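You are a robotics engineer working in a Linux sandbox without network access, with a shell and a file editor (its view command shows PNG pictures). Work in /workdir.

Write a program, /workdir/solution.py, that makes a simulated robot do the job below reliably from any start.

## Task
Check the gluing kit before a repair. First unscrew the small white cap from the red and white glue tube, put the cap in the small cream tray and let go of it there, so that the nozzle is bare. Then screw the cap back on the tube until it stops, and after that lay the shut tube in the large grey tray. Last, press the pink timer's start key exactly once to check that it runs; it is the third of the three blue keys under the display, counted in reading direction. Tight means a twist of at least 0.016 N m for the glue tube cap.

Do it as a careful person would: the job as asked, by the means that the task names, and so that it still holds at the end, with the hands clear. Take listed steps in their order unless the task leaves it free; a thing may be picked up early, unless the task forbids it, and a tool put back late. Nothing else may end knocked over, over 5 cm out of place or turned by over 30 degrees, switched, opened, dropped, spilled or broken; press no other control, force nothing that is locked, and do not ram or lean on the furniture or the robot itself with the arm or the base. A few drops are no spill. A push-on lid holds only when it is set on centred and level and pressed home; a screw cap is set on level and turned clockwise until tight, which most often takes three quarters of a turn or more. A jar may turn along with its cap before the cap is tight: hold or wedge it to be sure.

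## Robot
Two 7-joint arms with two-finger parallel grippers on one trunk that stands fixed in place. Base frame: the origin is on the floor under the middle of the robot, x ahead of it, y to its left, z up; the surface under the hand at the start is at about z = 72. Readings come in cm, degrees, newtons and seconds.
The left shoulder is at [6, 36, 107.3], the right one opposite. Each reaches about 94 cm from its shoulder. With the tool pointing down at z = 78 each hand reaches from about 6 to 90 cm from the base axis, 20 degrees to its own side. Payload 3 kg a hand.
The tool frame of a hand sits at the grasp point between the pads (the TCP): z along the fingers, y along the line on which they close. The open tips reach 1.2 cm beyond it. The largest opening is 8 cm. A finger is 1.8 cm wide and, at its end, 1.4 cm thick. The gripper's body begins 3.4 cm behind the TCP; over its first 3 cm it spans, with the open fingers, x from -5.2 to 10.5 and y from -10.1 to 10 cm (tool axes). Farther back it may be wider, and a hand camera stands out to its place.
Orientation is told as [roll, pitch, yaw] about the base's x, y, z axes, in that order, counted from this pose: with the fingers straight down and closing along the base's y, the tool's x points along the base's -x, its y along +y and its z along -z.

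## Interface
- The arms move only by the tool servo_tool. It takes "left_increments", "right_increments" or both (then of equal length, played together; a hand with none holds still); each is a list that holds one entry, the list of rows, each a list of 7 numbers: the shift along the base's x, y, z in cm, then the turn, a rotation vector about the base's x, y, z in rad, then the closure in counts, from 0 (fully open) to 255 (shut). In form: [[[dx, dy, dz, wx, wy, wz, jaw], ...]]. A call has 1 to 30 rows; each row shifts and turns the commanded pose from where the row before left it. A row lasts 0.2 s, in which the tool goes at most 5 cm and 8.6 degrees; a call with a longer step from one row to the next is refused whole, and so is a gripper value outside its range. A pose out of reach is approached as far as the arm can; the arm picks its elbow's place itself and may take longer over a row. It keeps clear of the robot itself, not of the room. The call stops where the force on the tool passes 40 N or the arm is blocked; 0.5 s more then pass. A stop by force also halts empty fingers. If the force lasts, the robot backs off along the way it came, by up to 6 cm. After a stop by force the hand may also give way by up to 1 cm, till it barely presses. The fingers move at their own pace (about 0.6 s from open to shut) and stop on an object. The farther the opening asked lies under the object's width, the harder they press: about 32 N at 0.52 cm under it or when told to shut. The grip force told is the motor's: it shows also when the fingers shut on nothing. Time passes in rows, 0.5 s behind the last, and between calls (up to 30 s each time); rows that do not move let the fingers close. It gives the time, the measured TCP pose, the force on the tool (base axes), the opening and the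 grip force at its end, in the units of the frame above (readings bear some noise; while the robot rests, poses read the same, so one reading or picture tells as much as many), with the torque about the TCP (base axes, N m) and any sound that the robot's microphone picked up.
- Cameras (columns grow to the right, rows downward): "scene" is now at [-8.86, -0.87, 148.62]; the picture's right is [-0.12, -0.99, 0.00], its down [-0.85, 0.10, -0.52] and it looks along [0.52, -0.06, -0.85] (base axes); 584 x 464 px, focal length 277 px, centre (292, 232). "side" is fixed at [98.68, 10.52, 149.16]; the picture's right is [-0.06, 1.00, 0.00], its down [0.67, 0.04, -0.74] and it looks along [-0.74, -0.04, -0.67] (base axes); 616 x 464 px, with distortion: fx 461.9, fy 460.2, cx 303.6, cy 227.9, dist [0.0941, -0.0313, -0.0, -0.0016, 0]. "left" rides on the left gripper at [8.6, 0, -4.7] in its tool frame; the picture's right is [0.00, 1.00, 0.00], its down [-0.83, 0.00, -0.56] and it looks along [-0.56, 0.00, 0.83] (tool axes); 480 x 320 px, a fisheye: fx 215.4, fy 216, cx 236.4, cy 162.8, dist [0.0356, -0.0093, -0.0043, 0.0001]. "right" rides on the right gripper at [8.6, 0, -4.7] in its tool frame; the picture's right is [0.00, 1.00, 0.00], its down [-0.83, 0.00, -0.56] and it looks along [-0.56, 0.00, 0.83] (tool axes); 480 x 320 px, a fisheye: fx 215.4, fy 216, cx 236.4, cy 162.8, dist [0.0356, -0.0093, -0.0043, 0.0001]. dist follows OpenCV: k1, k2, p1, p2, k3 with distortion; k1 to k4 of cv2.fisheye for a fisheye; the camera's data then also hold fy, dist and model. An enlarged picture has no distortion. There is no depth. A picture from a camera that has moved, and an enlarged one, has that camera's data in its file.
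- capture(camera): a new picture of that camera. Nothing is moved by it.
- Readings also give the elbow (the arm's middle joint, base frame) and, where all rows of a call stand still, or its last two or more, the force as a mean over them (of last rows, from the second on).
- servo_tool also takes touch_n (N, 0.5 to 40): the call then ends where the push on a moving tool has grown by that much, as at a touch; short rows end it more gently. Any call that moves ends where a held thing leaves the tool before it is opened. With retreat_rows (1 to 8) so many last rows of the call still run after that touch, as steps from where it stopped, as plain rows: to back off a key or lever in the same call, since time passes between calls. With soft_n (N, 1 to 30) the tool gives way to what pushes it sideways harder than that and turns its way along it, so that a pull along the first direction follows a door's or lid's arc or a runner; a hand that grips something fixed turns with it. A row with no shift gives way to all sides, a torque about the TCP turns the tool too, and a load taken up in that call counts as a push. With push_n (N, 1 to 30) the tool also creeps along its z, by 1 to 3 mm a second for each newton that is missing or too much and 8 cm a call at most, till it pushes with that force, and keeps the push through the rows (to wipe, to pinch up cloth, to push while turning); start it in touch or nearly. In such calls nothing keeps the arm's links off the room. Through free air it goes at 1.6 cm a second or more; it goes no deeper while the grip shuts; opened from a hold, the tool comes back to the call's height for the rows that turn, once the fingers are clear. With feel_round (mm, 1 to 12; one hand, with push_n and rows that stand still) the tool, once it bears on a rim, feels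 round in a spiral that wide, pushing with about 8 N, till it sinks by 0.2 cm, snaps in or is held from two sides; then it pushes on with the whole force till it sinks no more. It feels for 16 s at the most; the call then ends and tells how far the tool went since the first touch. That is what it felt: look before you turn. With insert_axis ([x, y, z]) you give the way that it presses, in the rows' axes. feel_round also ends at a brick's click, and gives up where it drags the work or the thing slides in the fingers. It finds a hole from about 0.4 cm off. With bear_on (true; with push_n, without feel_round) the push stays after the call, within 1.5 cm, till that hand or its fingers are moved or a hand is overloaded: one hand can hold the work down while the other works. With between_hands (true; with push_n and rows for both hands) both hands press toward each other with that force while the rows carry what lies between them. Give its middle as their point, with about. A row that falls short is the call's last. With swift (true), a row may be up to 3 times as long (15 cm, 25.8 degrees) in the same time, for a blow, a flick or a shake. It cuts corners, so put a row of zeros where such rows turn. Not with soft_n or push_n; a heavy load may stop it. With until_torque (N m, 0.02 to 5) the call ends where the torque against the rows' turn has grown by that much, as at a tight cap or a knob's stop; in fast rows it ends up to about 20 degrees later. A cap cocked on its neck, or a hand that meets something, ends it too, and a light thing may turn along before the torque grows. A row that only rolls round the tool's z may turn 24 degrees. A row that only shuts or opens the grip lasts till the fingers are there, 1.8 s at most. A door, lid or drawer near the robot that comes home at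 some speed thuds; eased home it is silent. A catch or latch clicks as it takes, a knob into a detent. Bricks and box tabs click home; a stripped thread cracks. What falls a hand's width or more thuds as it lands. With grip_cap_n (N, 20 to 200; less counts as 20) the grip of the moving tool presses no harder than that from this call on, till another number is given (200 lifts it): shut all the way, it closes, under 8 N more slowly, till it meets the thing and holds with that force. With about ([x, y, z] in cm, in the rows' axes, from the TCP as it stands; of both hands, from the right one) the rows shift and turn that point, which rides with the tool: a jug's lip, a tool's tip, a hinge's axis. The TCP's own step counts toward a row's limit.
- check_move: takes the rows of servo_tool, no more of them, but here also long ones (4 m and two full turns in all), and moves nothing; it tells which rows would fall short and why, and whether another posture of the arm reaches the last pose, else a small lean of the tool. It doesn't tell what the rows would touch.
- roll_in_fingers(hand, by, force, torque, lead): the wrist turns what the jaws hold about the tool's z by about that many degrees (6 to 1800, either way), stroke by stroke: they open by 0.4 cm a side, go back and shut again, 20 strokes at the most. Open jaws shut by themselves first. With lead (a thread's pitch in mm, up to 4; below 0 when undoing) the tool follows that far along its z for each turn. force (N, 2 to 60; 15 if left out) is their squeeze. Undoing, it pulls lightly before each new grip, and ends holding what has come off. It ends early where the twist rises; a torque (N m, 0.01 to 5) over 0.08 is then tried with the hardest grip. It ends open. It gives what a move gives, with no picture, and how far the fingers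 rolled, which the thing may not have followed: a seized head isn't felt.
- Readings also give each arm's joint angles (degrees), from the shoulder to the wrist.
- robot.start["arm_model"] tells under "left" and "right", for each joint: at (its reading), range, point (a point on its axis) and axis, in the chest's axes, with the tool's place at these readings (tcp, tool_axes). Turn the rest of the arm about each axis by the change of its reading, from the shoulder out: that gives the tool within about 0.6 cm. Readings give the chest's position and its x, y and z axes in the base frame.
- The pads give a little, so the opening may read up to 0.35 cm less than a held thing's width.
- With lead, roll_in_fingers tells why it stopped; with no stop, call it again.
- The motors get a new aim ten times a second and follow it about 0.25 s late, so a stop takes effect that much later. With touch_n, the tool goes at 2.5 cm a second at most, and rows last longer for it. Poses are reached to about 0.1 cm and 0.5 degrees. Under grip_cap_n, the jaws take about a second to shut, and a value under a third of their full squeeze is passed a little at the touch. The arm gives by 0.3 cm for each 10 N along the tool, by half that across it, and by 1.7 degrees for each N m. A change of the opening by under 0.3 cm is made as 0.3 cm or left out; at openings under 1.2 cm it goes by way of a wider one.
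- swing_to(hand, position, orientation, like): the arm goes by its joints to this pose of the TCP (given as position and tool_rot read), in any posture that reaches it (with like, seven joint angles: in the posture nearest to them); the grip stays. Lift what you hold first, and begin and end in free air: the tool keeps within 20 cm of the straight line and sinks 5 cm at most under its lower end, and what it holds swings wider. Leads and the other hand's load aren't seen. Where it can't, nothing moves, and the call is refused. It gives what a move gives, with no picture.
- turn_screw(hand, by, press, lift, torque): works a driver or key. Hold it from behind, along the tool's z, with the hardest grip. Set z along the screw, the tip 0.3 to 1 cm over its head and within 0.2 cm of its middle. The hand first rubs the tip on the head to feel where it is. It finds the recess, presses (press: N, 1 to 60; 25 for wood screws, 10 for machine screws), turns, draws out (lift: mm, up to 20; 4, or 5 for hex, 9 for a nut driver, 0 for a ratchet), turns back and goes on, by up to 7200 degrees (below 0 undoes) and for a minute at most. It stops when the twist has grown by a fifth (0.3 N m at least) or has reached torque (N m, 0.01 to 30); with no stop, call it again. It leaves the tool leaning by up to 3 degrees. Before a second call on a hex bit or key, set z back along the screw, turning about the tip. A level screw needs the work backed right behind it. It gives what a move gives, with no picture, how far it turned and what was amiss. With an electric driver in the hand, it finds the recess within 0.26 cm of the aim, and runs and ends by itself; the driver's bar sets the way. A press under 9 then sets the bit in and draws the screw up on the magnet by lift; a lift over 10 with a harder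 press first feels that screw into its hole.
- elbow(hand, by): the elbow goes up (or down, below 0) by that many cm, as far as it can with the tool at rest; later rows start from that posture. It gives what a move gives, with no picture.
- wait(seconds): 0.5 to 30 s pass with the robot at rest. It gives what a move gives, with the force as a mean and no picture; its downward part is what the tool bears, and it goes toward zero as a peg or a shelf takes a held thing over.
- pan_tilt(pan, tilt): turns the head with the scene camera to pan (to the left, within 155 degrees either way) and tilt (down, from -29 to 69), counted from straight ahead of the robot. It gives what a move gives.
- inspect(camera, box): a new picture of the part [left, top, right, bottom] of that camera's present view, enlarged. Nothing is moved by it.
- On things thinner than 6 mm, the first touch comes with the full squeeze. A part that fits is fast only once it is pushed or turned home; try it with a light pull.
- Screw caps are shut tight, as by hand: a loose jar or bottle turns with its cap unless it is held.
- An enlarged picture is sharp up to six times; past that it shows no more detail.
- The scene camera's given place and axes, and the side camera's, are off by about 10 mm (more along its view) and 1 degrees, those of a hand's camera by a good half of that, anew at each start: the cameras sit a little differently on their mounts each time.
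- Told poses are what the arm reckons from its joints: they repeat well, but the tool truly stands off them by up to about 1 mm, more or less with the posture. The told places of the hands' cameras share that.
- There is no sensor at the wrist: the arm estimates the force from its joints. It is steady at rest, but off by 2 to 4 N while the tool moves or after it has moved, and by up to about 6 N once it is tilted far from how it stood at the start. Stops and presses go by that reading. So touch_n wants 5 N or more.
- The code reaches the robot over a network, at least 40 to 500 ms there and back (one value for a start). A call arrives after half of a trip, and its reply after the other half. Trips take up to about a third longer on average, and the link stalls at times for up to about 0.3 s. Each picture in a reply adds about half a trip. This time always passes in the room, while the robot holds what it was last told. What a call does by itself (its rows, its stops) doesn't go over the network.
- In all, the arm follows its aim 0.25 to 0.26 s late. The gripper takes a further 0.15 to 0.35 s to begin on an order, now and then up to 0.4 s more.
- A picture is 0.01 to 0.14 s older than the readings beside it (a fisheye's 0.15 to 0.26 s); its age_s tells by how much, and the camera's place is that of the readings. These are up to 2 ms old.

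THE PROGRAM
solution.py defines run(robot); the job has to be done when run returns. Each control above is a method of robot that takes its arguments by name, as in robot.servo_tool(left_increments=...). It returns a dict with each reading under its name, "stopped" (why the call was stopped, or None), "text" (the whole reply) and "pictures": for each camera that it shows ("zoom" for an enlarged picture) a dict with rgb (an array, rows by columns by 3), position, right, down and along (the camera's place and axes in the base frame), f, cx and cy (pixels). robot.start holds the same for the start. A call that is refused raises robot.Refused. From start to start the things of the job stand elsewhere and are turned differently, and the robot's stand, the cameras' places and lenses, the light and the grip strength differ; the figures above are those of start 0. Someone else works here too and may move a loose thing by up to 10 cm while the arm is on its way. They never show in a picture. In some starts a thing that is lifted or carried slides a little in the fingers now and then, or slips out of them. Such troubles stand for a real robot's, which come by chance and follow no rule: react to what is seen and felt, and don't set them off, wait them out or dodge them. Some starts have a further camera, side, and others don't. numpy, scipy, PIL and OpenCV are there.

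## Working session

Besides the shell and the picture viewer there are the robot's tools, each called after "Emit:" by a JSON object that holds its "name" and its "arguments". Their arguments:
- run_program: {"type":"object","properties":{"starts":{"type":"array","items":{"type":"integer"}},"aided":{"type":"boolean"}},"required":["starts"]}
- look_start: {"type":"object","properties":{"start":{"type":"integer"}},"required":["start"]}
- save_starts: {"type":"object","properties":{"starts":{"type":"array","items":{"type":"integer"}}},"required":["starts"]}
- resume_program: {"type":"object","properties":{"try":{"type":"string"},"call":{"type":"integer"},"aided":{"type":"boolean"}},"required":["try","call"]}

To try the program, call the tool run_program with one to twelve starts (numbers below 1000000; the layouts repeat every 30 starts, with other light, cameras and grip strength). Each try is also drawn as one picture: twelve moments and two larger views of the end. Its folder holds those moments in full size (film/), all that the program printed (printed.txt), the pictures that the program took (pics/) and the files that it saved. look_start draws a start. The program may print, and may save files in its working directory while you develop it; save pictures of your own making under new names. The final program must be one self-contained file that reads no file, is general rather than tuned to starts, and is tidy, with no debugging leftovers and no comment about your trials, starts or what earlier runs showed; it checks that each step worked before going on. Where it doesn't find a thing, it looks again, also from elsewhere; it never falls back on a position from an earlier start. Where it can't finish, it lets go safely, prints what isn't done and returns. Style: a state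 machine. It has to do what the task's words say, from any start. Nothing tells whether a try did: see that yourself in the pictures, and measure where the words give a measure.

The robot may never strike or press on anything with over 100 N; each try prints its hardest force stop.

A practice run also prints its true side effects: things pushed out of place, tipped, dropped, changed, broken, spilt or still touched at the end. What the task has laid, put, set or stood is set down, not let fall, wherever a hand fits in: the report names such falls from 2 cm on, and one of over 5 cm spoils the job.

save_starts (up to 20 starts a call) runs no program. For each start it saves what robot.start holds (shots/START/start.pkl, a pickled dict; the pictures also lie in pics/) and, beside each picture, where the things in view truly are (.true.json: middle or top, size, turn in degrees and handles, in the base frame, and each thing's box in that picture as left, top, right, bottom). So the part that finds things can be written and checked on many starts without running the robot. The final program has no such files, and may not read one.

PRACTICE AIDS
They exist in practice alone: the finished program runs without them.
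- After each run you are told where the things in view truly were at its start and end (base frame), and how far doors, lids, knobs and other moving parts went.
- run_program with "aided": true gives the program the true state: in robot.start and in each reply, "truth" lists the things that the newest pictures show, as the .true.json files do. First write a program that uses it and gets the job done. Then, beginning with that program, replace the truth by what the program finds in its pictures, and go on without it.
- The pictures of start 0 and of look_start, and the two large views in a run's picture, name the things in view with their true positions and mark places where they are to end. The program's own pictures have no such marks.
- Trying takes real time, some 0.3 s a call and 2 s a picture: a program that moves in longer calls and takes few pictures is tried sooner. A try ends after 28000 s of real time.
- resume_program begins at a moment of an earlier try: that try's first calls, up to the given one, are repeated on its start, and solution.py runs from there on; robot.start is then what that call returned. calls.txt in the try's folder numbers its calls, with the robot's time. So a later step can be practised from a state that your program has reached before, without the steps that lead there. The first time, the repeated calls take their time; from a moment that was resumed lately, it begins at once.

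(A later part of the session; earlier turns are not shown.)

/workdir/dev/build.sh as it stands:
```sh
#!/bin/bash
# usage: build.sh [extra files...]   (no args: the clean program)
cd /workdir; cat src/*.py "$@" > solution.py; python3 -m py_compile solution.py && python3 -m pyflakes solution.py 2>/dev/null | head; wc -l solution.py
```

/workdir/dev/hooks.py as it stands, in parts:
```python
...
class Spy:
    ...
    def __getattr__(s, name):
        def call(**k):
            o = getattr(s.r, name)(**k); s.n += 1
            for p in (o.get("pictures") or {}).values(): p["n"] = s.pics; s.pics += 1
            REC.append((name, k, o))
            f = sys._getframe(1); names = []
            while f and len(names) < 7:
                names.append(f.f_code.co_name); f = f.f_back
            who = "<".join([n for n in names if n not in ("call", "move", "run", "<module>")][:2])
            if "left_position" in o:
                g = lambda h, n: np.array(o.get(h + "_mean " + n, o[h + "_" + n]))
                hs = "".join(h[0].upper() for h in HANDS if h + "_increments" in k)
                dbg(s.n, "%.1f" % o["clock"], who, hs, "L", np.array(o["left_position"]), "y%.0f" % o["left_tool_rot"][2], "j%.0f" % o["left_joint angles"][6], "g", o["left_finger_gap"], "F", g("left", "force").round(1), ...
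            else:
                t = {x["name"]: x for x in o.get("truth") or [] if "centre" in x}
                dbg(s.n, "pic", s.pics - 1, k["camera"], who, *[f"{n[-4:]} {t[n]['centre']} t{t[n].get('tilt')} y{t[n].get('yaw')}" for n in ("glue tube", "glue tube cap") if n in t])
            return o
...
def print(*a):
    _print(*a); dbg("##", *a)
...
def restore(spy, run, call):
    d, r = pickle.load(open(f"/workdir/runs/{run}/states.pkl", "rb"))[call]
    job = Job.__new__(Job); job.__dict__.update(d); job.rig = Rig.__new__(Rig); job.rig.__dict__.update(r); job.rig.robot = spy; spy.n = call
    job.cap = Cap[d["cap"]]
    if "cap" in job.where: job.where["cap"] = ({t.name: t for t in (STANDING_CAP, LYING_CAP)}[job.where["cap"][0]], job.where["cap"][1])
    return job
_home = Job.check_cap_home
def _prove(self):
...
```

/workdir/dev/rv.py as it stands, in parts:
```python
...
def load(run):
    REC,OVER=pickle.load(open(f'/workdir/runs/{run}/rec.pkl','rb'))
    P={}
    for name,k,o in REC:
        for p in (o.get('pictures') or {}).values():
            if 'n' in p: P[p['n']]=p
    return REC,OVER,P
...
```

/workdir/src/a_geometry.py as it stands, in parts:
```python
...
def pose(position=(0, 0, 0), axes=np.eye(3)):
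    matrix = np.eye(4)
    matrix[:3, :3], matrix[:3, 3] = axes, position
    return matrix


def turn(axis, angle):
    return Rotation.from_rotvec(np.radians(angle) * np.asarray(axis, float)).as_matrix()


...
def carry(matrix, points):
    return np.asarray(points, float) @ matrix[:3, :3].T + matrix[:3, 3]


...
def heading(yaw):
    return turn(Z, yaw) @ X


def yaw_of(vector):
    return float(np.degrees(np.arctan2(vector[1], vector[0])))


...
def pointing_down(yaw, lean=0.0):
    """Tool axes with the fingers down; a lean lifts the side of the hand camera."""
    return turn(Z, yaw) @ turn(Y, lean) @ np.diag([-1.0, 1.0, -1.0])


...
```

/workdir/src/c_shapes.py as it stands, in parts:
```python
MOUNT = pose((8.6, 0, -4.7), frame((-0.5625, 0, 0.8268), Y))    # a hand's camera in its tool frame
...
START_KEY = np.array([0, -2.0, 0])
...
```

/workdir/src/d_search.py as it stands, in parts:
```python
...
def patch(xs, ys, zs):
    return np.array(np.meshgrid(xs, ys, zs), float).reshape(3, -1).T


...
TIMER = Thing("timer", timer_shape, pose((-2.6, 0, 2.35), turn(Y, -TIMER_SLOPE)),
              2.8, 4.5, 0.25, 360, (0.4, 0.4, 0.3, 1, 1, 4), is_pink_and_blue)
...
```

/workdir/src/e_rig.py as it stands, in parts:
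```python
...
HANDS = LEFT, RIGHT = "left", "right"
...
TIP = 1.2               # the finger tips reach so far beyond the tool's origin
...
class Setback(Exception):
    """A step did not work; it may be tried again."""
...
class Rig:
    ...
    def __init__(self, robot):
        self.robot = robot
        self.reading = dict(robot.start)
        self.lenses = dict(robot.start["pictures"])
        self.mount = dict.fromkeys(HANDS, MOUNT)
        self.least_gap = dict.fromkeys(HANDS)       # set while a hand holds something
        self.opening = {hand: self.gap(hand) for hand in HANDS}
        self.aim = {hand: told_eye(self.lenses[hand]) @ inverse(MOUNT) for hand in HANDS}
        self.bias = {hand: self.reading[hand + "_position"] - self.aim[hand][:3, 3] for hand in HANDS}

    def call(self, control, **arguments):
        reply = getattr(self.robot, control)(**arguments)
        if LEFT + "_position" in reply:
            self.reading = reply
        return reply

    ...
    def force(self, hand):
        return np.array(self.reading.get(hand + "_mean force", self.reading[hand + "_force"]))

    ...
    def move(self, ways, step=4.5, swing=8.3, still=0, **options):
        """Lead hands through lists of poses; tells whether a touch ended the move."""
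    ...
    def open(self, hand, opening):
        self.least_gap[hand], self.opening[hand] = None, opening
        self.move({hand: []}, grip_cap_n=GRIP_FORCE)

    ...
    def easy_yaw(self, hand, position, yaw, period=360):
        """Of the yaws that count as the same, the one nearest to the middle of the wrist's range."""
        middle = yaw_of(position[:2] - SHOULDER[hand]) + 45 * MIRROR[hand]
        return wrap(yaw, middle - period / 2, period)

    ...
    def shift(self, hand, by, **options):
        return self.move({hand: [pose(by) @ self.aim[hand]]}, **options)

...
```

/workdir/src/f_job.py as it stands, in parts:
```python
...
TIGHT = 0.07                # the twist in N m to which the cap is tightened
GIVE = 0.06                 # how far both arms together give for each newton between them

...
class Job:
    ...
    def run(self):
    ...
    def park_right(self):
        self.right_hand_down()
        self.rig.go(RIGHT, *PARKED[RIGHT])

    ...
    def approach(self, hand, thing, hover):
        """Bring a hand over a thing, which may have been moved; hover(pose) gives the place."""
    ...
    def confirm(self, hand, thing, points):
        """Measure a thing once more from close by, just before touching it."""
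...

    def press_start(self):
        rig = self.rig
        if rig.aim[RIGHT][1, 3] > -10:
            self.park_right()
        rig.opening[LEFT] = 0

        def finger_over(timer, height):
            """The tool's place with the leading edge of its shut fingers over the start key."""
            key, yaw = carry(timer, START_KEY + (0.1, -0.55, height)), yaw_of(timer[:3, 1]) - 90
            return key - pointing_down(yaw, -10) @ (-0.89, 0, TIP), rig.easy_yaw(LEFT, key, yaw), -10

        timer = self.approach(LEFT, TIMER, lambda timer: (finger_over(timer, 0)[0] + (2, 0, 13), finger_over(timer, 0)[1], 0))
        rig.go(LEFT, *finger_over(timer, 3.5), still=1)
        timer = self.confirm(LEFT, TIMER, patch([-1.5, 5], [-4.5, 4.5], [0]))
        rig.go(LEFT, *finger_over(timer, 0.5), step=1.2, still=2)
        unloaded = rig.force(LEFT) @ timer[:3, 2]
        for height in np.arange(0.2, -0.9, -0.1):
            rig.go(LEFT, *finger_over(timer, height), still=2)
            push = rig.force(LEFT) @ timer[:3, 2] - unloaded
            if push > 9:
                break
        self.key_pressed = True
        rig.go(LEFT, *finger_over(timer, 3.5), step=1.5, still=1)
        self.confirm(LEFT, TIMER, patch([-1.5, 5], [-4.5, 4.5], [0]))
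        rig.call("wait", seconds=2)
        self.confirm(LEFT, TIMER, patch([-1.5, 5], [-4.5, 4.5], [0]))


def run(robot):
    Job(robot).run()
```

```bash
cd /workdir; for r in 019_start33 019_start56; do awk '/STATE PRESS_START/{f=1} f' runs/$r/dbg.txt | sed -e "s/'[a-z]* joints allow[^]]*\]//g" | cut -c1-260 | head -45; echo; done; python3 dev/rv.py 019_start33 pic 31 32 33 34
```

```text
STATE PRESS_START call 119
## 185 s: PRESS_START
120 187.1 go<approach L L [62.39 28.02 88.43] y-1 j8 g 0.0 F [-1.8  0.2 -0.5] | R [ 49.8 -18.   93. ] j-79 g 4.62 F [-0.4  1.   0.1] Mz 0.14  {"left joints allow a turn about the tool's z of": [250.0, -150.0]}
121 pic 31 left look<look_for tube [50.5, -20.4, 73.2] t85 y-170.0  cap [49.5, -14.4, 73.7] t85 y10.0
   fit 29 refine<spot_in pics [31] v [-0.05 -0.1  -0.02  0.09 -0.04 -0.05] sh [0.9]
122 188.7 go<press_start L L [57.81 29.42 78.54] y-0 j12 g 0.0 F [ 0.8 -1.   0. ] | R [ 49.8 -18.   93. ] j-79 g 4.62 F [ 1.3  0.9 -0.4] Mz 0.09  {"left joints allow a turn about the tool's z of": [270.0, -160.0]}
123 pic 32 left look<confirm tube [50.5, -20.4, 73.2] t85 y-170.0  cap [49.5, -14.4, 73.7] t85 y10.0
   fit 30 refine<confirm pics [32] v [-0.05 -0.11  0.04  0.2   0.17  0.02] sh [0.66]
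124 190.3 go<press_start L L [59.09 29.34 75.89] y-0 j12 g 0.0 F [-1.9 -0.5 -0.7] | R [ 49.8 -18.   93. ] j-79 g 4.62 F [ 1.2  0.9 -0.4] Mz 0.1  {"left joints allow a turn about the tool's z of": [270.0, -160.0]}
125 191.5 go<press_start L L [59.24 29.33 75.59] y-0 j12 g 0.0 F [-1.1 -1.2 -1.6] | R [ 49.8 -18.   93. ] j-79 g 4.62 F [ 1.2  0.9 -0.4] Mz 0.09  {"left joints allow a turn about the tool's z of": [270.0, -160.0]}
126 192.6 go<press_start L L [59.23 29.35 75.49] y-0 j12 g 0.0 F [-2.1 -0.6 -1. ] | R [ 49.8 -18.   93. ] j-79 g 4.62 F [ 1.2  0.9 -0.4] Mz 0.08  {"left joints allow a turn about the tool's z of": [270.0, -160.0]}
127 193.8 go<press_start L L [59.31 29.34 75.45] y-0 j12 g 0.0 F [-1.3 -0.4  0.6] | R [ 49.8 -18.   93. ] j-79 g 4.62 F [ 1.2  0.9 -0.4] Mz 0.08  {"left joints allow a turn about the tool's z of": [270.0, -160.0]}
128 194.9 go<press_start L L [59.32 29.34 75.42] y-0 j12 g 0.0 F [-0.8 -0.4  1.9] | R [ 49.8 -18.   93. ] j-79 g 4.62 F [ 1.2  0.9 -0.4] Mz 0.11  {"left joints allow a turn about the tool's z of": [270.0, -160.0]}
129 196.0 go<press_start L L [59.38 29.32 75.32] y-0 j12 g 0.0 F [-2.1 -0.4  3.4] | R [ 49.8 -18.   93. ] j-79 g 4.62 F [ 1.2  0.9 -0.4] Mz 0.1  {"left joints allow a turn about the tool's z of": [270.0, -160.0], 'heard': 'click'}
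130 197.2 go<press_start L L [59.48 29.32 75.29] y-0 j12 g 0.0 F [-0.8  0.2  3. ] | R [ 49.8 -18.   93. ] j-79 g 4.62 F [ 1.2  0.9 -0.4] Mz 0.11  {"left joints allow a turn about the tool's z of": [270.0, -160.0]}
131 198.3 go<press_start L L [59.48 29.32 75.28] y-0 j12 g 0.0 F [-0.7  0.2  3.7] | R [ 49.8 -18.   93. ] j-79 g 4.62 F [ 1.2  0.9 -0.4] Mz 0.09  {"left joints allow a turn about the tool's z of": [270.0, -160.0]}
132 199.5 go<press_start L L [59.49 29.31 75.28] y-0 j12 g 0.0 F [-1.7  0.3  5.9] | R [ 49.8 -18.   93. ] j-79 g 4.62 F [ 1.2  0.9 -0.4] Mz 0.1  {"left joints allow a turn about the tool's z of": [270.0, -160.0]}
133 200.6 go<press_start L L [59.55 29.3  75.25] y-0 j12 g 0.0 F [-3.7  0.7  7.8] | R [ 49.8 -18.   93. ] j-79 g 4.62 F [ 1.2  0.9 -0.4] Mz 0.1  {"left joints allow a turn about the tool's z of": [270.0, -160.0]}
134 201.8 go<press_start L L [59.59 29.33 75.24] y-0 j12 g 0.0 F [-3.6 -0.3  9.8] | R [ 49.8 -18.   93. ] j-79 g 4.62 F [ 1.2  0.9 -0.4] Mz 0.09  {"left joints allow a turn about the tool's z of": [270.0, -160.0]}
135 203.1 go<press_start L L [57.77 29.32 78.54] y-0 j12 g 0.0 F [-1.4 -0.9  0.5] | R [ 49.8 -18.   93. ] j-79 g 4.62 F [ 0.5  1.1 -0.7] Mz 0.12  {"left joints allow a turn about the tool's z of": [270.0, -160.0]}
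136 pic 33 left look<confirm tube [50.5, -20.4, 73.2] t85 y-170.0  cap [49.5, -14.4, 73.7] t85 y10.0
   fit 31 refine<confirm pics [33] v [ 0.25 -0.03 -0.12  0.11  0.1   0.21] sh [0.66]
137 205.8 press_start<_run_code  L [57.78 29.33 78.53] y-0 j12 g 0.0 F [-1.4 -0.8  0.4] | R [ 49.8 -18.   93. ] j-79 g 4.62 F [ 0.6  1.1 -0.6] Mz 0.12  
138 pic 34 left look<confirm tube [50.5, -20.4, 73.2] t85 y-170.0  cap [49.5, -14.4, 73.7] t85 y10.0
   fit 32 refine<confirm pics [34] v [ 0.    0.01 -0.01  0.09 -0.03  0.02] sh [0.66]
STATE DONE call 138
139 207.8 shift<rise L L [57.76 29.31 99.56] y-0 j9 g 0.0 F [-1.5 -0.7 -1.4] | R [ 49.8 -18.   93. ] j-79 g 4.62 F [ 0.7  1.4 -1.1] Mz -0.01  {"left joints allow a turn about the tool's z of": [210.0, -110.0]}
140 209.0 go<park_left L L [ 58.94  40.06 100.02] y0 j-5 g 0.0 F [ 0.  -1.6 -0.6] | R [ 49.8 -18.   93. ] j-79 g 4.62 F [ 0.6  1.1 -1.6] Mz -0.09  {"left joints allow a turn about the tool's z of": [200.0, -120.0]}
141 211.1 go<park_right R L [58.96 40.01 99.99] y0 j-4 g 0.0 F [ 0.1 -1.2 -1.3] | R [ 41.9 -32.  104. ] j-20 g 4.62 F [ 0.8  0.6 -1. ] Mz -0.09  {"right joints allow a turn about the tool's z of": [200.0, -230.0]}
## The job is done.

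STATE PRESS_START call 128
## 247 s: PRESS_START
129 250.2 go<approach L L [70.88 30.16 88.38] y-0 j5 g 0.0 F [-0.9  0.   0. ] | R [ 61.3 -29.9  92.9] j-95 g 4.58 F [ 1.7  0.3 -0.4] Mz 0.09  {"left joints allow a turn about the tool's z of": [240.0, -140.0]}
130 pic 33 left look<look_for tube [61.2, -32.6, 73.2] t86 y-170.0  cap [60.1, -26.6, 73.7] t86 y10.0
   fit 31 refine<spot_in pics [33] v [-0.05 -0.08 -0.02  0.04  0.04  0.23] sh [0.89]
131 252.4 go<press_start L L [67.8  29.59 78.5 ] y-0 j9 g 0.0 F [-1.5  0.7 -1.5] | R [ 61.3 -29.9  92.9] j-95 g 4.58 F [ 1.4  0.7 -0.4] Mz 0.09  {"left joints allow a turn about the tool's z of": [260.0, -150.0]}
132 pic 34 left look<confirm tube [61.2, -32.6, 73.2] t86 y-170.0  cap [60.1, -26.6, 73.7] t86 y10.0
   fit 32 refine<confirm pics [34] v [-0.04 -0.03  0.07  0.34 -0.27  0.05] sh [0.58]
133 254.7 go<press_start L L [69.03 29.53 75.88] y0 j9 g 0.0 F [-0.6  1.9 -1.6] | R [ 61.3 -29.9  92.9] j-95 g 4.58 F [ 1.4  0.7 -0.1] Mz 0.1  {"left joints allow a turn about the tool's z of": [260.0, -150.0]}
134 256.2 go<press_start L L [69.18 29.53 75.62] y0 j9 g 0.0 F [-0.4  2.5  0.4] | R [ 61.3 -29.9  92.9] j-95 g 4.58 F [ 1.4  0.6 -0.1] Mz 0.1  {"left joints allow a turn about the tool's z of": [260.0, -150.0]}
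135 257.6 go<press_start L L [69.29 29.52 75.5 ] y0 j9 g 0.0 F [ 0.3  0.8 -0.9] | R [ 61.3 -29.9  92.9] j-95 g 4.58 F [ 1.3  0.8 -0.2] Mz 0.1  {"left joints allow a turn about the tool's z of": [260.0, -150.0]}
136 259.1 go<press_start L L [69.31 29.51 75.43] y0 j9 g 0.0 F [ 0.3  0.  -0.7] | R [ 61.3 -29.9  92.9] j-95 g 4.58 F [ 1.3  0.9 -0.2] Mz 0.11  {"left joints allow a turn about the tool's z of": [260.0, -150.0]}
137 261.2 go<press_start L L [69.41 29.52 75.3 ] y0 j9 g 0.0 F [-0.2  0.  -0.6] | R [ 61.3 -29.9  92.9] j-95 g 4.58 F [ 1.3  0.9 -0.2] Mz 0.11  {"left joints allow a turn about the tool's z of": [260.0, -150.0], 'heard': 'click'}
138 262.7 go<press_start L L [69.42 29.52 75.27] y0 j9 g 0.0 F [-0.4  0.6 -0. ] | R [ 61.3 -29.9  92.9] j-95 g 4.58 F [ 1.3  0.9 -0.1] Mz 0.09  {"left joints allow a turn about the tool's z of": [260.0, -150.0]}
139 264.1 go<press_start L L [69.41 29.5  75.27] y0 j9 g 0.0 F [-1.1  0.6  2.2] | R [ 61.3 -29.9  92.9] j-95 g 4.58 F [ 1.3  0.9 -0.1] Mz 0.1  {"left joints allow a turn about the tool's z of": [260.0, -150.0]}
140 265.3 go<press_start L L [69.46 29.47 75.27] y0 j9 g 1.0 F [ 0.1  0.6 -1. ] | R [ 61.3 -29.9  92.9] j-95 g 4.58 F [1.  1.  0.1] Mz 0.1 stopped in row 2 (left hand): the force on the tool passed its limit at 40 N (the readings are from after the stop); the 
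141 266.7 go<press_start  L [69.47 29.51 75.27] y0 j9 g 0.0 F [ 0.2  0.7 -0.8] | R [ 61.3 -29.9  92.9] j-95 g 4.58 F [1.  1.2 0.1] Mz 0.11  {'stops so far': '1, the hardest at 40 N'}
##   the move was stopped: stopped in row 2 (left hand): the force on the tool passed its limit at 40 N (the readings are from after the stop); the commanded pose is now the measured one
STATE PRESS_START call 141
## 267 s: PRESS_START
142 268.3 go<approach L L [71.29 29.48 88.43] y0 j7 g 0.0 F [ 0.7  0.1 -1. ] | R [ 61.3 -29.9  92.9] j-95 g 4.58 F [ 0.3  0.3 -0.5] Mz 0.13  {"left joints allow a turn about the tool's z of": [240.0, -140.0], 'stops so far': '1, the hardest at 40 N'}
143 pic 35 left look<look_for tube [61.2, -32.6, 73.2] t86 y-170.0  cap [60.1, -26.6, 73.7] t86 y10.0
   fit 33 refine<spot_in pics [35] v [-0.08 -0.17  0.01  0.27  0.04  2.08] sh [0.88]
144 270.6 go<press_start L L [68.26 29.62 78.57] y2 j10 g 0.0 F [-1.  -0.8 -0.7] | R [ 61.3 -29.9  92.9] j-95 g 4.58 F [ 0.6  0.5 -0.7] Mz 0.1  {"left joints allow a turn about the tool's z of": [260.0, -150.0], 'stops so far': '1, the hardest at 40 N'}
145 pic 36 left look<confirm tube [61.2, -32.6, 73.2] t86 y-170.0  cap [60.1, -26.6, 73.7] t86 y10.0
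   fit 34 refine<confirm pics [36] v [-0.03 -0.08  0.07  0.73 -0.21 -0.15] sh [0.62]
146 273.0 go<press_start L L [69.58 29.48 75.86] y2 j11 g 0.0 F [-2.3 -0.  -0.7] | R [ 61.3 -29.9  92.9] j-95 g 4.58 F [ 0.6  0.9 -0.8] Mz 0.13  {"left joints allow a turn about the tool's z of": [260.0, -150.0], 'stops so far': '1, the hardest at 40 N'}
147 274.4 go<press_start L L [69.7  29.5  75.68] y2 j11 g 0.0 F [-3.2 -0.  -1.9] | R [ 61.3 -29.9  92.9] j-95 g 4.58 F [ 0.6  0.9 -0.8] Mz 0.13  {"left joints allow a turn about the tool's z of": [260.0, -150.0], 'stops so far': '1, the hardest at 40 N'}
148 275.9 go<press_start L L [69.68 29.49 75.56] y2 j11 g 0.0 F [-2.6  1.4 -1. ] | R [ 61.3 -29.9  92.9] j-95 g 4.58 F [ 0.6  0.8 -0.8] Mz 0.13  {"left joints allow a turn about the tool's z of": [260.0, -150.0], 'stops so far': '1, the hardest at 40 N'}
149 277.3 go<press_start L L [69.79 29.48 75.45] y2 j11 g 0.0 F [-0.5  1.1 -1.1] | R [ 61.3 -29.9  92.9] j-95 g 4.58 F [ 0.6  0.8 -0.9] Mz 0.13  {"left joints allow a turn about the tool's z of": [260.0, -150.0], 'stops so far': '1, the hardest at 40 N'}
150 278.7 go<press_start L L [69.8  29.48 75.4 ] y2 j11 g 0.0 F [-0.3  0.5  0.7] | R [ 61.3 -29.9  92.9] j-95 g 4.58 F [ 0.6  0.8 -0.8] Mz 0.13  {"left joints allow a turn about the tool's z of": [260.0, -150.0], 'stops so far': '1, the hardest at 40 N'}
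151 280.1 go<press_start L L [69.86 29.48 75.34] y2 j11 g 0.0 F [ 0.1 -0.2  1.1] | R [ 61.3 -29.9  92.9] j-95 g 4.58 F [ 0.6  0.8 -0.8] Mz 0.14  {"left joints allow a turn about the tool's z of": [260.0, -150.0], 'heard': 'click', 'stops so far': '1, the harde
152 281.6 go<press_start L L [69.89 29.47 75.27] y2 j11 g 0.0 F [-0.6  0.4  3.4] | R [ 61.3 -29.9  92.9] j-95 g 4.58 F [ 0.6  0.8 -0.9] Mz 0.12  {"left joints allow a turn about the tool's z of": [260.0, -150.0], 'stops so far': '1, the hardest at 40 N'}
153 283.0 go<press_start L L [70.01 29.45 75.29] y2 j11 g 0.0 F [-0.6  0.9  5.3] | R [ 61.3 -29.9  92.9] j-95 g 4.58 F [ 0.6  0.8 -0.9] Mz 0.13  {"left joints allow a turn about the tool's z of": [260.0, -150.0], 'stops so far': '1, the hardest at 40 N'}
154 284.4 go<press_start L L [70.02 29.46 75.28] y2 j11 g 0.0 F [-1.9 -0.4  7.3] | R [ 61.3 -30.   92.9] j-95 g 4.58 F [ 0.6  0.8 -0.9] Mz 0.13  {"left joints allow a turn about the tool's z of": [260.0, -150.0], 'stops so far': '1, the hardest at 40 N'}
155 285.9 go<press_start L L [70.03 29.46 75.28] y2 j11 g 0.0 F [-1.7 -0.5  7.3] | R [ 61.3 -30.   92.9] j-95 g 4.58 F [ 0.6  0.8 -0.8] Mz 0.13  {"left joints allow a turn about the tool's z of": [260.0, -150.0], 'stops so far': '1, the hardest at 40 N'}
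156 287.3 go<press_start L L [70.05 29.46 75.27] y2 j11 g 0.0 F [-1.8 -0.6  8.6] | R [ 61.3 -30.   92.9] j-95 g 4.58 F [ 0.6  0.8 -0.9] Mz 0.14  {"left joints allow a turn about the tool's z of": [260.0, -150.0], 'stops so far': '1, the hardest at 40 N'}
157 288.7 go<press_start L L [70.2  29.48 75.24] y2 j11 g 0.0 F [-3.9 -0.5 10.4] | R [ 61.3 -30.   92.9] j-95 g 4.58 F [ 0.6  0.8 -0.9] Mz 0.14  {"left joints allow a turn about the tool's z of": [260.0, -150.0], 'stops so far': '1, the hardest at 40 N'}
158 290.3 go<press_start L L [68.26 29.42 78.51] y2 j11 g 0.0 F [-1.  -0.1 -0.8] | R [ 61.3 -29.9  92.9] j-95 g 4.58 F [ 0.9  0.5 -0.7] Mz 0.13  {"left joints allow a turn about the tool's z of": [260.0, -150.0], 'stops so far': '1, the hardest at 40 N'}
159 pic 37 left look<confirm tube [61.2, -32.6, 73.2] t86 y-170.0  cap [60.1, -26.6, 73.7] t86 y10.0
   fit 35 refine<confirm pics [37] v [ 0.33  0.05 -0.17  0.42  0.18  0.42] sh [0.65]
160 293.6 press_start<_run_code  L [68.26 29.43 78.51] y2 j11 g 0.0 F [-1.1 -0.  -0.7] | R [ 61.3 -29.9  92.9] j-95 g 4.58 F [ 0.9  0.6 -0.7] Mz 0.13  {'stops so far': '1, the hardest at 40 N'}
161 pic 38 left look<confirm tube [61.2, -32.6, 73.2] t86 y-170.0  cap [60.1, -26.6, 73.7] t86 y10.0
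   fit 36 refine<confirm pics [38] v [ 0.01 -0.01 -0.01  0.18 -0.2   0.02] sh [0.59]
STATE DONE call 161
```

View /workdir/v/r.png

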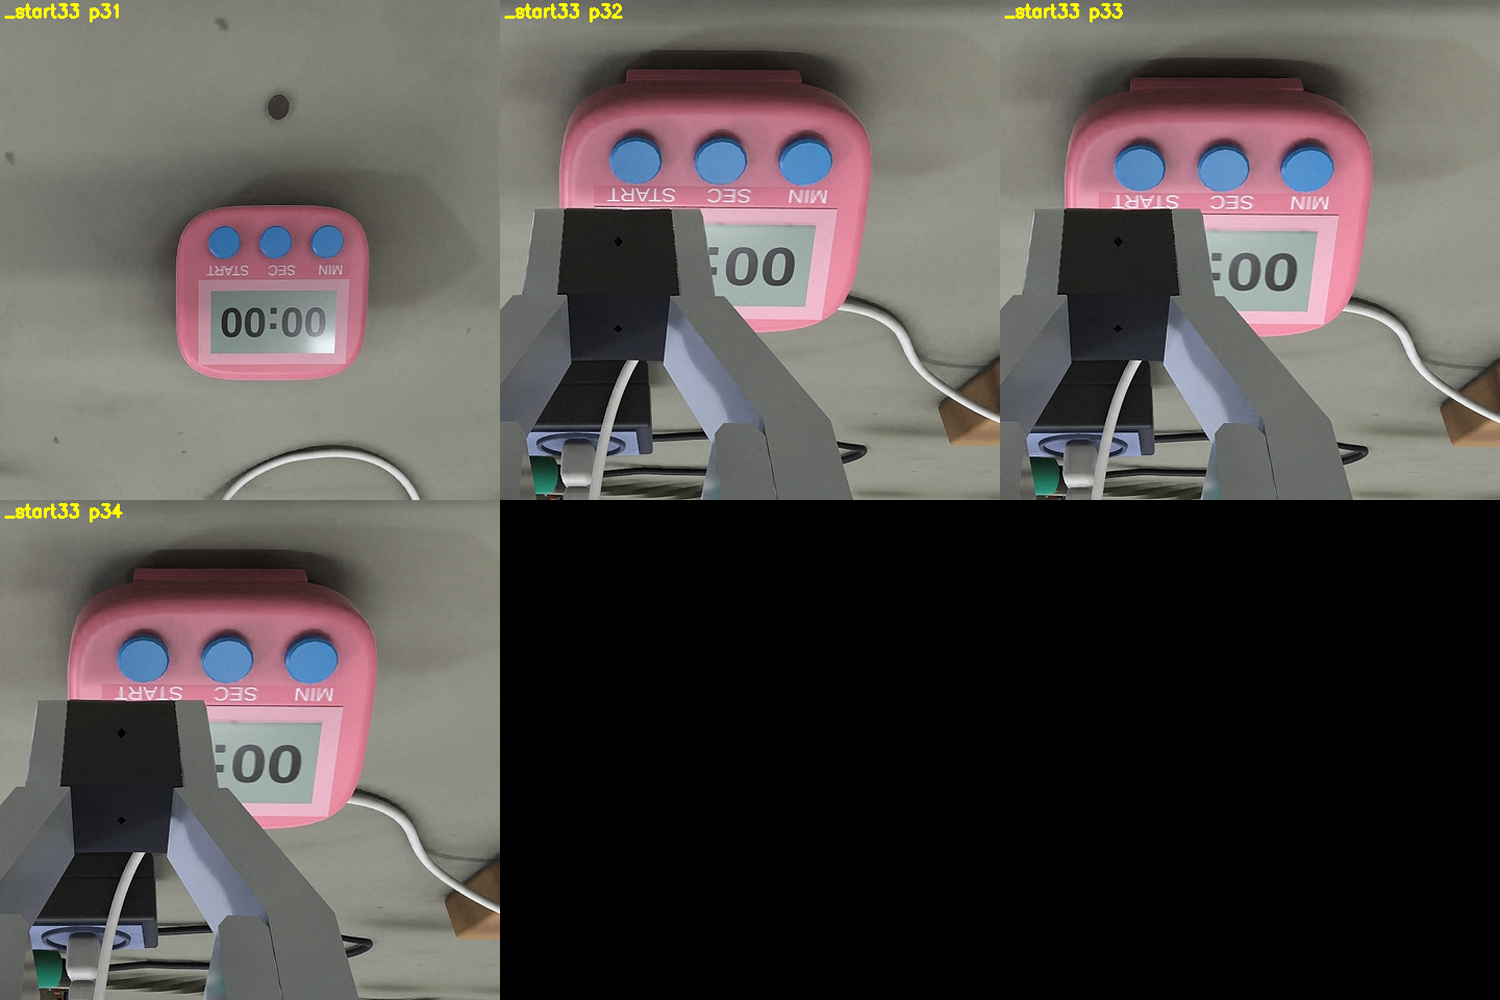

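```bash
cd /workdir; python3 - <<'E'
import json,glob
f=sorted(glob.glob('shots/3/pics/*scene*.true.json'))[0]
d=json.load(open(f))
for t in (d if isinstance(d,list) else d.get('things',d)):
    s=json.dumps(t)
    if 'timer' in s or 'key' in s: print(s[:900])
E
for r in 019_start30 019_start41; do awk '/STATE PRESS_START/{f=1} f' runs/$r/dbg.txt | grep press_start | sed -e 's/{"left joints allow[^]]*\]//g' -e 's/| R.*Mz//' | cut -c1-140 ; echo; done; tail -5 runs/019_start33/calls.txt | cut -c1-300
```

```text
{"name": "timer start key", "centre": [60.4, 30.0, 74.3], "handles": [[60.4, 30.0, 74.4]], "moves": "slides", "axis": [0.44, 0.0, -0.9], "now": -0.0, "shut_open": [0.0, 0.2]}
{"name": "timer second key", "centre": [60.4, 32.0, 74.3], "handles": [[60.4, 32.0, 74.4]], "moves": "slides", "axis": [0.44, 0.0, -0.9], "now": -0.0, "shut_open": [0.0, 0.2]}
{"name": "timer minute key", "centre": [60.4, 34.0, 74.3], "handles": [[60.4, 34.0, 74.4]], "moves": "slides", "axis": [0.44, 0.0, -0.9], "now": -0.0, "shut_open": [0.0, 0.2]}
{"name": "pink kitchen timer", "centre": [63.0, 32.0, 74.3], "size": [7.8, 7.7, 4.5], "yaw": -90.0, "tilt": 0, "foot_top_z": [72.0, 76.5], "box": [178, 171, 200, 191]}
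126 216.3 go<press_start L L [42.93 34.38 78.64] y0 j20 g 0.0 F [-0.3  0.   1.4]  -0.11  }
128 218.1 go<press_start L L [44.1  34.45 75.93] y0 j20 g 0.0 F [-0.6 -0.4  1.4]  -0.09  }
129 219.2 go<press_start L L [44.23 34.42 75.64] y0 j20 g 0.0 F [-0.8 -0.3  2. ]  -0.06  }
130 220.4 go<press_start L L [44.32 34.41 75.55] y0 j20 g 0.0 F [-0.9 -0.2  2.5]  -0.07  }
131 221.6 go<press_start L L [44.33 34.4  75.44] y0 j20 g 0.0 F [-1.1 -0.3  3. ]  -0.07  }
132 222.8 go<press_start L L [44.34 34.39 75.41] y0 j20 g 0.0 F [-1.  -0.2  4.9]  -0.07  }
133 224.0 go<press_start L L [44.44 34.43 75.35] y0 j20 g 0.0 F [-1.9 -0.2  4.9]  -0.07  }
134 225.2 go<press_start L L [44.47 34.43 75.3 ] y0 j20 g 0.0 F [-2.3  0.2  5.7]  -0.07  , 'heard': 'click'}
135 226.3 go<press_start L L [44.46 34.46 75.3 ] y0 j20 g 0.0 F [-2.7  0.1  7. ]  -0.06  }
136 227.5 go<press_start L L [44.59 34.42 75.27] y0 j20 g 0.0 F [-3.1  0.   8. ]  -0.07  }
137 228.7 go<press_start L L [44.6  34.41 75.26] y0 j20 g 0.0 F [-3.8 -0.   9.7]  -0.07  }
138 229.9 go<press_start L L [44.63 34.4  75.26] y0 j20 g 0.0 F [-4.4 -0.1 12.1]  -0.06  }
139 231.3 go<press_start L L [42.77 34.43 78.59] y0 j19 g 0.0 F [-1.3  0.1  0.2]  -0.12  }
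141 234.0 press_start<_run_code  L [42.77 34.42 78.59] y0 j19 g 0.0 F [-1.3  0.1  0.2]  -0.11  

124 210.2 go<press_start L L [57.96 24.47 78.69] y0 j22 g 0.0 F [-0.5 -1.  -0.8]  0.11  }
126 211.9 go<press_start L L [59.19 24.46 75.97] y0 j22 g 0.0 F [-1.8 -1.1 -0.6]  0.12  }
127 213.1 go<press_start L L [59.31 24.49 75.73] y0 j22 g 0.0 F [-2.1 -1.3 -2.1]  0.11  }
128 214.2 go<press_start L L [59.43 24.48 75.62] y0 j22 g 0.0 F [-1.7 -0.4 -1.8]  0.11  }
129 215.4 go<press_start L L [59.41 24.47 75.53] y0 j22 g 0.0 F [-1.4 -1.4 -1.4]  0.07  }
130 216.5 go<press_start L L [59.53 24.47 75.49] y0 j22 g 0.0 F [-2.1  0.2  1. ]  0.09  }
131 217.7 go<press_start L L [59.54 24.47 75.46] y0 j22 g 0.0 F [-1.3  0.3  1.8]  0.07  }
132 218.8 go<press_start L L [59.56 24.45 75.38] y0 j22 g 0.0 F [-1.5  0.1  3.5]  0.08  , 'heard': 'click'}
133 220.0 go<press_start L L [59.56 24.44 75.37] y0 j22 g 0.0 F [-2.7  0.2  5. ]  0.08  }
134 221.2 go<press_start L L [59.64 24.42 75.34] y0 j22 g 0.0 F [-5.2 -0.4  6.9]  0.08  }
135 222.6 go<press_start L L [59.67 24.44 75.33] y0 j22 g 0.0 F [-5.3 -1.3  9. ]  0.08  }
136 223.9 go<press_start L L [57.93 24.45 78.65] y0 j22 g 0.0 F [-0.1 -0.5 -0.8]  0.11  }
138 226.6 press_start<_run_code  L [57.94 24.46 78.65] y0 j22 g 0.0 F [-0.1 -0.5 -0.8]  0.1  

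137 205.8 s wait
138 205.8 s inspect
139 207.8 s servo_tool
140 209.0 s servo_tool
141 211.1 s servo_tool
```

```bash
cd /workdir; python3 - <<'E'
import re
p='src/f_job.py'; s=open(p).read()
i=s.index("    def press_start(self):"); j=s.index("def run(robot):")
s=s[:i]+'''    def finger_over(self, timer, height):
        """The left tool's pose with one corner of its shut fingers over the start key."""
        axes = pointing_down(yaw_of(timer[:3, 1]) - 90, -10) @ turn(X, 7)
        return pose(carry(timer, START_KEY + (0.1, 0.05, 0)) + height * Z - axes @ FINGER_CORNER, axes)

    def press_start(self):
        rig = self.rig

        def hover(timer):
            key = carry(timer, START_KEY)
            return key + (1, 0, 14), rig.easy_yaw(LEFT, key, yaw_of(timer[:3, 1]) - 90), 0

        if rig.aim[RIGHT][1, 3] > -10:
            self.park_right()
        rig.opening[LEFT] = 0
        timer = self.approach(LEFT, TIMER, hover)
        rig.move({LEFT: [pose(-1.5 * heading(hover(timer)[1])) @ self.finger_over(timer, 3.2)]}, still=1)
        timer = self.confirm(LEFT, TIMER, patch([-1.5, 5], [-4.5, 4.5], [0]))
        rig.move({LEFT: [self.finger_over(timer, height) for height in (2, 0.4)]}, step=1, still=2)
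        unloaded, clicks = rig.force(LEFT)[2], rig.clicks
        try:
            for height in np.arange(-0.2, -1.1, -0.15):
                rig.move({LEFT: [self.finger_over(timer, height)]}, step=0.3, still=2)
                if rig.clicks > clicks or rig.force(LEFT)[2] > unloaded + 18:
                    break
            rig.move({LEFT: [self.finger_over(timer, height - 0.1)]}, still=1)
        finally:
            self.key_pressed = rig.clicks > clicks
            rig.shift(LEFT, 4 * Z, step=1.5)
        if not self.key_pressed:
            raise Setback("the start key did not click")
        print("  the start key clicked")


'''+s[j:]
s=s.replace('GIVE = 0.06 ','FINGER_CORNER = np.array([-0.89, 1.4, TIP])\nGIVE = 0.06 ')
open(p,'w').write(s)
p='src/e_rig.py'; s=open(p).read()
s=s.replace('''        self.mount = dict.fromkeys(HANDS, MOUNT)
''','''        self.mount = dict.fromkeys(HANDS, MOUNT)
        self.clicks = 0                             # how many the microphone has picked up
''')
s=s.replace('''        if LEFT + "_position" in reply:
''','''        self.clicks += str(reply.get("heard")).count("click")
        if LEFT + "_position" in reply:
''')
open(p,'w').write(s)
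p='dev/hooks.py'; s=open(p).read()
s=s.replace('''and a not in ("text", "clock", "pictures", "truth")}''','''and a not in ("text", "clock", "pictures", "truth") and "joints allow" not in a}''')
i=s.index("_home = Job.check_cap_home"); j=s.index("def run(robot):")
s=s[:i]+s[j:]
s=s.replace("job.rig.robot = spy; spy.n = call","job.rig.robot = spy; spy.n = call; job.rig.__dict__.setdefault('clicks', 0)")
open(p,'w').write(s)
E
echo 'RESUME = ("019_start56", 128)' > dev/res.py; dev/build.sh dev/hooks.py dev/res.py
```

```text
1663 solution.py
```

Emit:
{"name": "resume_program", "arguments": {"try": "019_start56", "call": 128, "aided": true}}

```text
start 56: the program ran to its end; ended at 266 s after 11 calls; force stops 0; side effects: none; picture: runs/020_start56/film.png
truly, at the start (base frame, cm): glue tube middle [58.0, 9.9, 72.8], turned -90.0 degrees; glue tube cap middle [51.8, 9.8, 73.3], turned -90.0 degrees; screw tray top [71.1, -8.8, 72.2], turned -57.0 degrees; scrap tray top [61.8, -31.5, 72.4], turned -82.0 degrees; timer start key middle [70.4, 30.0, 74.3], slid to -0.0 (shut 0.0, open 0.2); timer second key middle [70.4, 32.0, 74.3], slid to -0.0 (shut 0.0, open 0.2); timer minute key middle [70.4, 34.0, 74.3], slid to -0.0 (shut 0.0, open 0.2); pink kitchen timer middle [73.0, 32.0, 74.3], turned -90.0 degrees; screw tray middle [71.1, -8.8, 72.9], turned -57.0 degrees; scrap tray middle [61.8, -31.5, 74.6], turned -82.0 degrees; test lamp cord middle [88.2, 36.9, 74.7]; test lamp plug middle [93.4, 28.0, 76.5], turned -86.0 degrees; soldering iron plug middle [93.8, 23.0, 76.5], turned -86.0 degrees; blue mains tester middle [81.5, -42.6, 72.7], turned -87.0 degrees; blue notebook cover middle [90.5, -26.4, 72.5], turned to -0.0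 degrees (shut 0.0, open 180.0); blue notebook middle [90.6, -26.5, 72.2], turned -72.0 degrees
truly, at the end (base frame, cm): glue tube middle [61.2, -32.6, 73.2], turned -170.0 degrees; glue tube cap middle [60.1, -26.6, 73.7], turned 10.0 degrees; screw tray top [71.1, -8.8, 72.2], turned -57.0 degrees; scrap tray top [61.8, -31.5, 72.4], turned -82.0 degrees; timer start key middle [70.4, 30.0, 74.3], slid to -0.0 (shut 0.0, open 0.2); timer minute key middle [70.4, 34.0, 74.3], slid to -0.0 (shut 0.0, open 0.2); timer second key middle [70.4, 32.0, 74.3], slid to -0.0 (shut 0.0, open 0.2); pink kitchen timer middle [73.0, 32.0, 74.3], turned -90.0 degrees; test lamp cord middle [88.2, 36.9, 74.7]; scrap tray middle [61.8, -31.5, 74.6], turned -82.0 degrees; test lamp plug middle [93.4, 28.0, 76.5], turned -86.0 degrees; soldering iron plug middle [93.8, 23.0, 76.5], turned -86.0 degrees; test lamp holder middle [92.0, 55.0, 75.1], turned -90.0 degrees; power strip middle [94.1, 19.2, 73.6], turned -86.0 degrees
truly, parts that move: timer start key slides from 0 (shut) to 2 (open) mm: -0 at the start, -0 to 1.4 on the way, -0 at the end; timer second key slides from 0 (shut) to 2 (open) mm: -0 at the start, -0 to -0 on the way, -0 at the end; timer minute key slides from 0 (shut) to 2 (open) mm: -0 at the start, -0 to -0 on the way, -0 at the end; blue notebook cover turns from 0 (shut) to 180 (open) degrees: -0 at the start, -0 to -0 on the way, -0 at the end; power strip switch turns from 0 (shut) to 24 (open) degrees: -0 at the start, -0 to -0 on the way, -0 at the end; yellow notebook cover turns from 0 (shut) to 180 (open) degrees: -0 at the start, -0 to -0 on the way, -0 at the end
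247 s: PRESS_START
  the start key clicked
The job is done.
```

```bash
cd /workdir; cat runs/020_start56/dbg.txt | sed -e 's/| R.*Mz//' | cut -c1-160; python3 dev/rv.py 020_start56 pic 0 1
```

```text
STATE PRESS_START call 128
## 247 s: PRESS_START
129 249.9 go<approach L L [70.94 30.62 88.3 ] y-0 j5 g 0.0 F [-1.7 -1.4 -1.8]  0.05  
130 pic 0 left look<look_for tube [61.2, -32.6, 73.2] t86 y-170.0  cap [60.1, -26.6, 73.7] t86 y10.0
   fit 0 refine<spot_in pics [0] v [-0.05 -0.08 -0.05  0.05  0.07  0.22] sh [0.86]
131 252.2 press_start<_run_code L L [67.85 28.86 78.78] y0 j-2 g 0.0 F [-2.   1.  -1.6]  0.05  
132 pic 1 left look<confirm tube [61.2, -32.6, 73.2] t86 y-170.0  cap [60.1, -26.6, 73.7] t86 y10.0
   fit 1 refine<confirm pics [1] v [-0.05 -0.02  0.11  0.39  0.06  0.08] sh [0.63]
133 254.7 press_start<_run_code L L [69.29 28.88 76.01] y0 j-2 g 0.0 F [-0.6  0.8 -1.7]  0.06  
134 256.6 press_start<_run_code L L [69.31 28.9  75.47] y0 j-2 g 0.0 F [ 0.4 -0.2  2.5]  0.07  {'heard': 'click'}
135 257.8 press_start<_run_code L L [69.29 28.84 75.4 ] y0 j-2 g 0.0 F [0.2 0.9 3.1]  0.06  
136 259.2 shift<press_start L L [69.26 28.82 79.26] y0 j-1 g 0.0 F [ 0.2 -1.1 -0.8]  0.1  
##   the start key clicked
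STATE DONE call 136
137 261.5 shift<rise L L [69.23 28.87 99.47] y0 j1 g 0.0 F [ 1.7 -2.  -1.1]  0.1  
138 262.9 go<park_left L L [ 66.08  40.   100.01] y-0 j-4 g 0.0 F [-1.9 -1.5 -0.8]  0.09  
139 266.1 go<park_right R L [ 66.04  39.95 100.02] y-0 j-4 g 0.0 F [ 0.7 -0.1 -0.3]  0.03  
## The job is done.
```

```bash
cd /workdir; sed -i 's/height - 0.1)\]}, still=1)/height - 0.25)]}, still=2)/' src/f_job.py; dev/build.sh dev/hooks.py dev/res.py
```

```text
1663 solution.py
```

Emit:
{"name": "resume_program", "arguments": {"try": "019_start56", "call": 128}}

```text
start 56: the program ran to its end; ended at 267 s after 12 calls; force stops 0; side effects: none; picture: runs/021_start56/film.png
truly, at the start (base frame, cm): glue tube middle [58.0, 9.9, 72.8], turned -90.0 degrees; glue tube cap middle [51.8, 9.8, 73.3], turned -90.0 degrees; screw tray top [71.1, -8.8, 72.2], turned -57.0 degrees; scrap tray top [61.8, -31.5, 72.4], turned -82.0 degrees; timer start key middle [70.4, 30.0, 74.3], slid to -0.0 (shut 0.0, open 0.2); timer second key middle [70.4, 32.0, 74.3], slid to -0.0 (shut 0.0, open 0.2); timer minute key middle [70.4, 34.0, 74.3], slid to -0.0 (shut 0.0, open 0.2); pink kitchen timer middle [73.0, 32.0, 74.3], turned -90.0 degrees; screw tray middle [71.1, -8.8, 72.9], turned -57.0 degrees; scrap tray middle [61.8, -31.5, 74.6], turned -82.0 degrees; test lamp cord middle [88.2, 36.9, 74.7]; test lamp plug middle [93.4, 28.0, 76.5], turned -86.0 degrees; soldering iron plug middle [93.8, 23.0, 76.5], turned -86.0 degrees; blue mains tester middle [81.5, -42.6, 72.7], turned -87.0 degrees; blue notebook cover middle [90.5, -26.4, 72.5], turned to -0.0 degrees (shut 0.0, open 180.0); blue notebook middle [90.6, -26.5, 72.2], turned -72.0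 degrees
truly, at the end (base frame, cm): glue tube middle [61.2, -32.6, 73.2], turned -170.0 degrees; glue tube cap middle [60.1, -26.6, 73.7], turned 10.0 degrees; screw tray top [71.1, -8.8, 72.2], turned -57.0 degrees; scrap tray top [61.8, -31.5, 72.4], turned -82.0 degrees; timer start key middle [70.5, 30.0, 74.3], slid to -0.0 (shut 0.0, open 0.2); timer minute key middle [70.5, 34.0, 74.3], slid to -0.0 (shut 0.0, open 0.2); timer second key middle [70.5, 32.0, 74.3], slid to -0.0 (shut 0.0, open 0.2); pink kitchen timer middle [73.0, 32.0, 74.3], turned -90.0 degrees; test lamp cord middle [88.2, 36.9, 74.7]; scrap tray middle [61.8, -31.5, 74.6], turned -82.0 degrees; test lamp plug middle [93.4, 28.0, 76.5], turned -86.0 degrees; soldering iron plug middle [93.8, 23.0, 76.5], turned -86.0 degrees; test lamp holder middle [92.0, 55.0, 75.1], turned -90.0 degrees; power strip middle [94.1, 19.2, 73.6], turned -86.0 degrees
truly, parts that move: timer start key slides from 0 (shut) to 2 (open) mm: -0 at the start, -0 to 1.5 on the way, -0 at the end; timer second key slides from 0 (shut) to 2 (open) mm: -0 at the start, -0 to -0 on the way, -0 at the end; timer minute key slides from 0 (shut) to 2 (open) mm: -0 at the start, -0 to -0 on the way, -0 at the end; blue notebook cover turns from 0 (shut) to 180 (open) degrees: -0 at the start, -0 to -0 on the way, -0 at the end; yellow notebook cover turns from 0 (shut) to 180 (open) degrees: -0 at the start, -0 to -0 on the way, -0 at the end; power strip switch turns from 0 (shut) to 24 (open) degrees: -0 at the start, -0 to -0 on the way, -0 at the end
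247 s: PRESS_START
  the start key clicked
The job is done.
```

```bash
cd /workdir; cat runs/021_start56/dbg.txt | sed -e 's/| R.*Mz//' | cut -c1-160 | sed -n 7,14p
```

```text
132 pic 1 left look<confirm
   fit 1 refine<confirm pics [1] v [-0.07 -0.05  0.12  0.38  0.06  0.06] sh [0.63]
133 254.8 press_start<_run_code L L [69.31 28.86 76.  ] y0 j-1 g 0.0 F [-0.2  0.6 -1.1]  0.03  
134 256.6 press_start<_run_code L L [69.33 28.87 75.48] y0 j-2 g 0.0 F [-0.2 -0.7  3.2]  0.03  
135 258.0 press_start<_run_code L L [69.33 28.85 75.37] y0 j-2 g 0.0 F [-0.2  0.3  4.9]  0.02  {'heard': 'click'}
136 259.4 press_start<_run_code L L [69.34 28.85 75.32] y0 j-2 g 0.0 F [0.6 0.5 7.5]  0.03  
137 260.9 shift<press_start L L [69.32 28.89 78.98] y0 j-1 g 0.0 F [ 0.6  0.4 -2. ]  0.05  
##   the start key clicked
```

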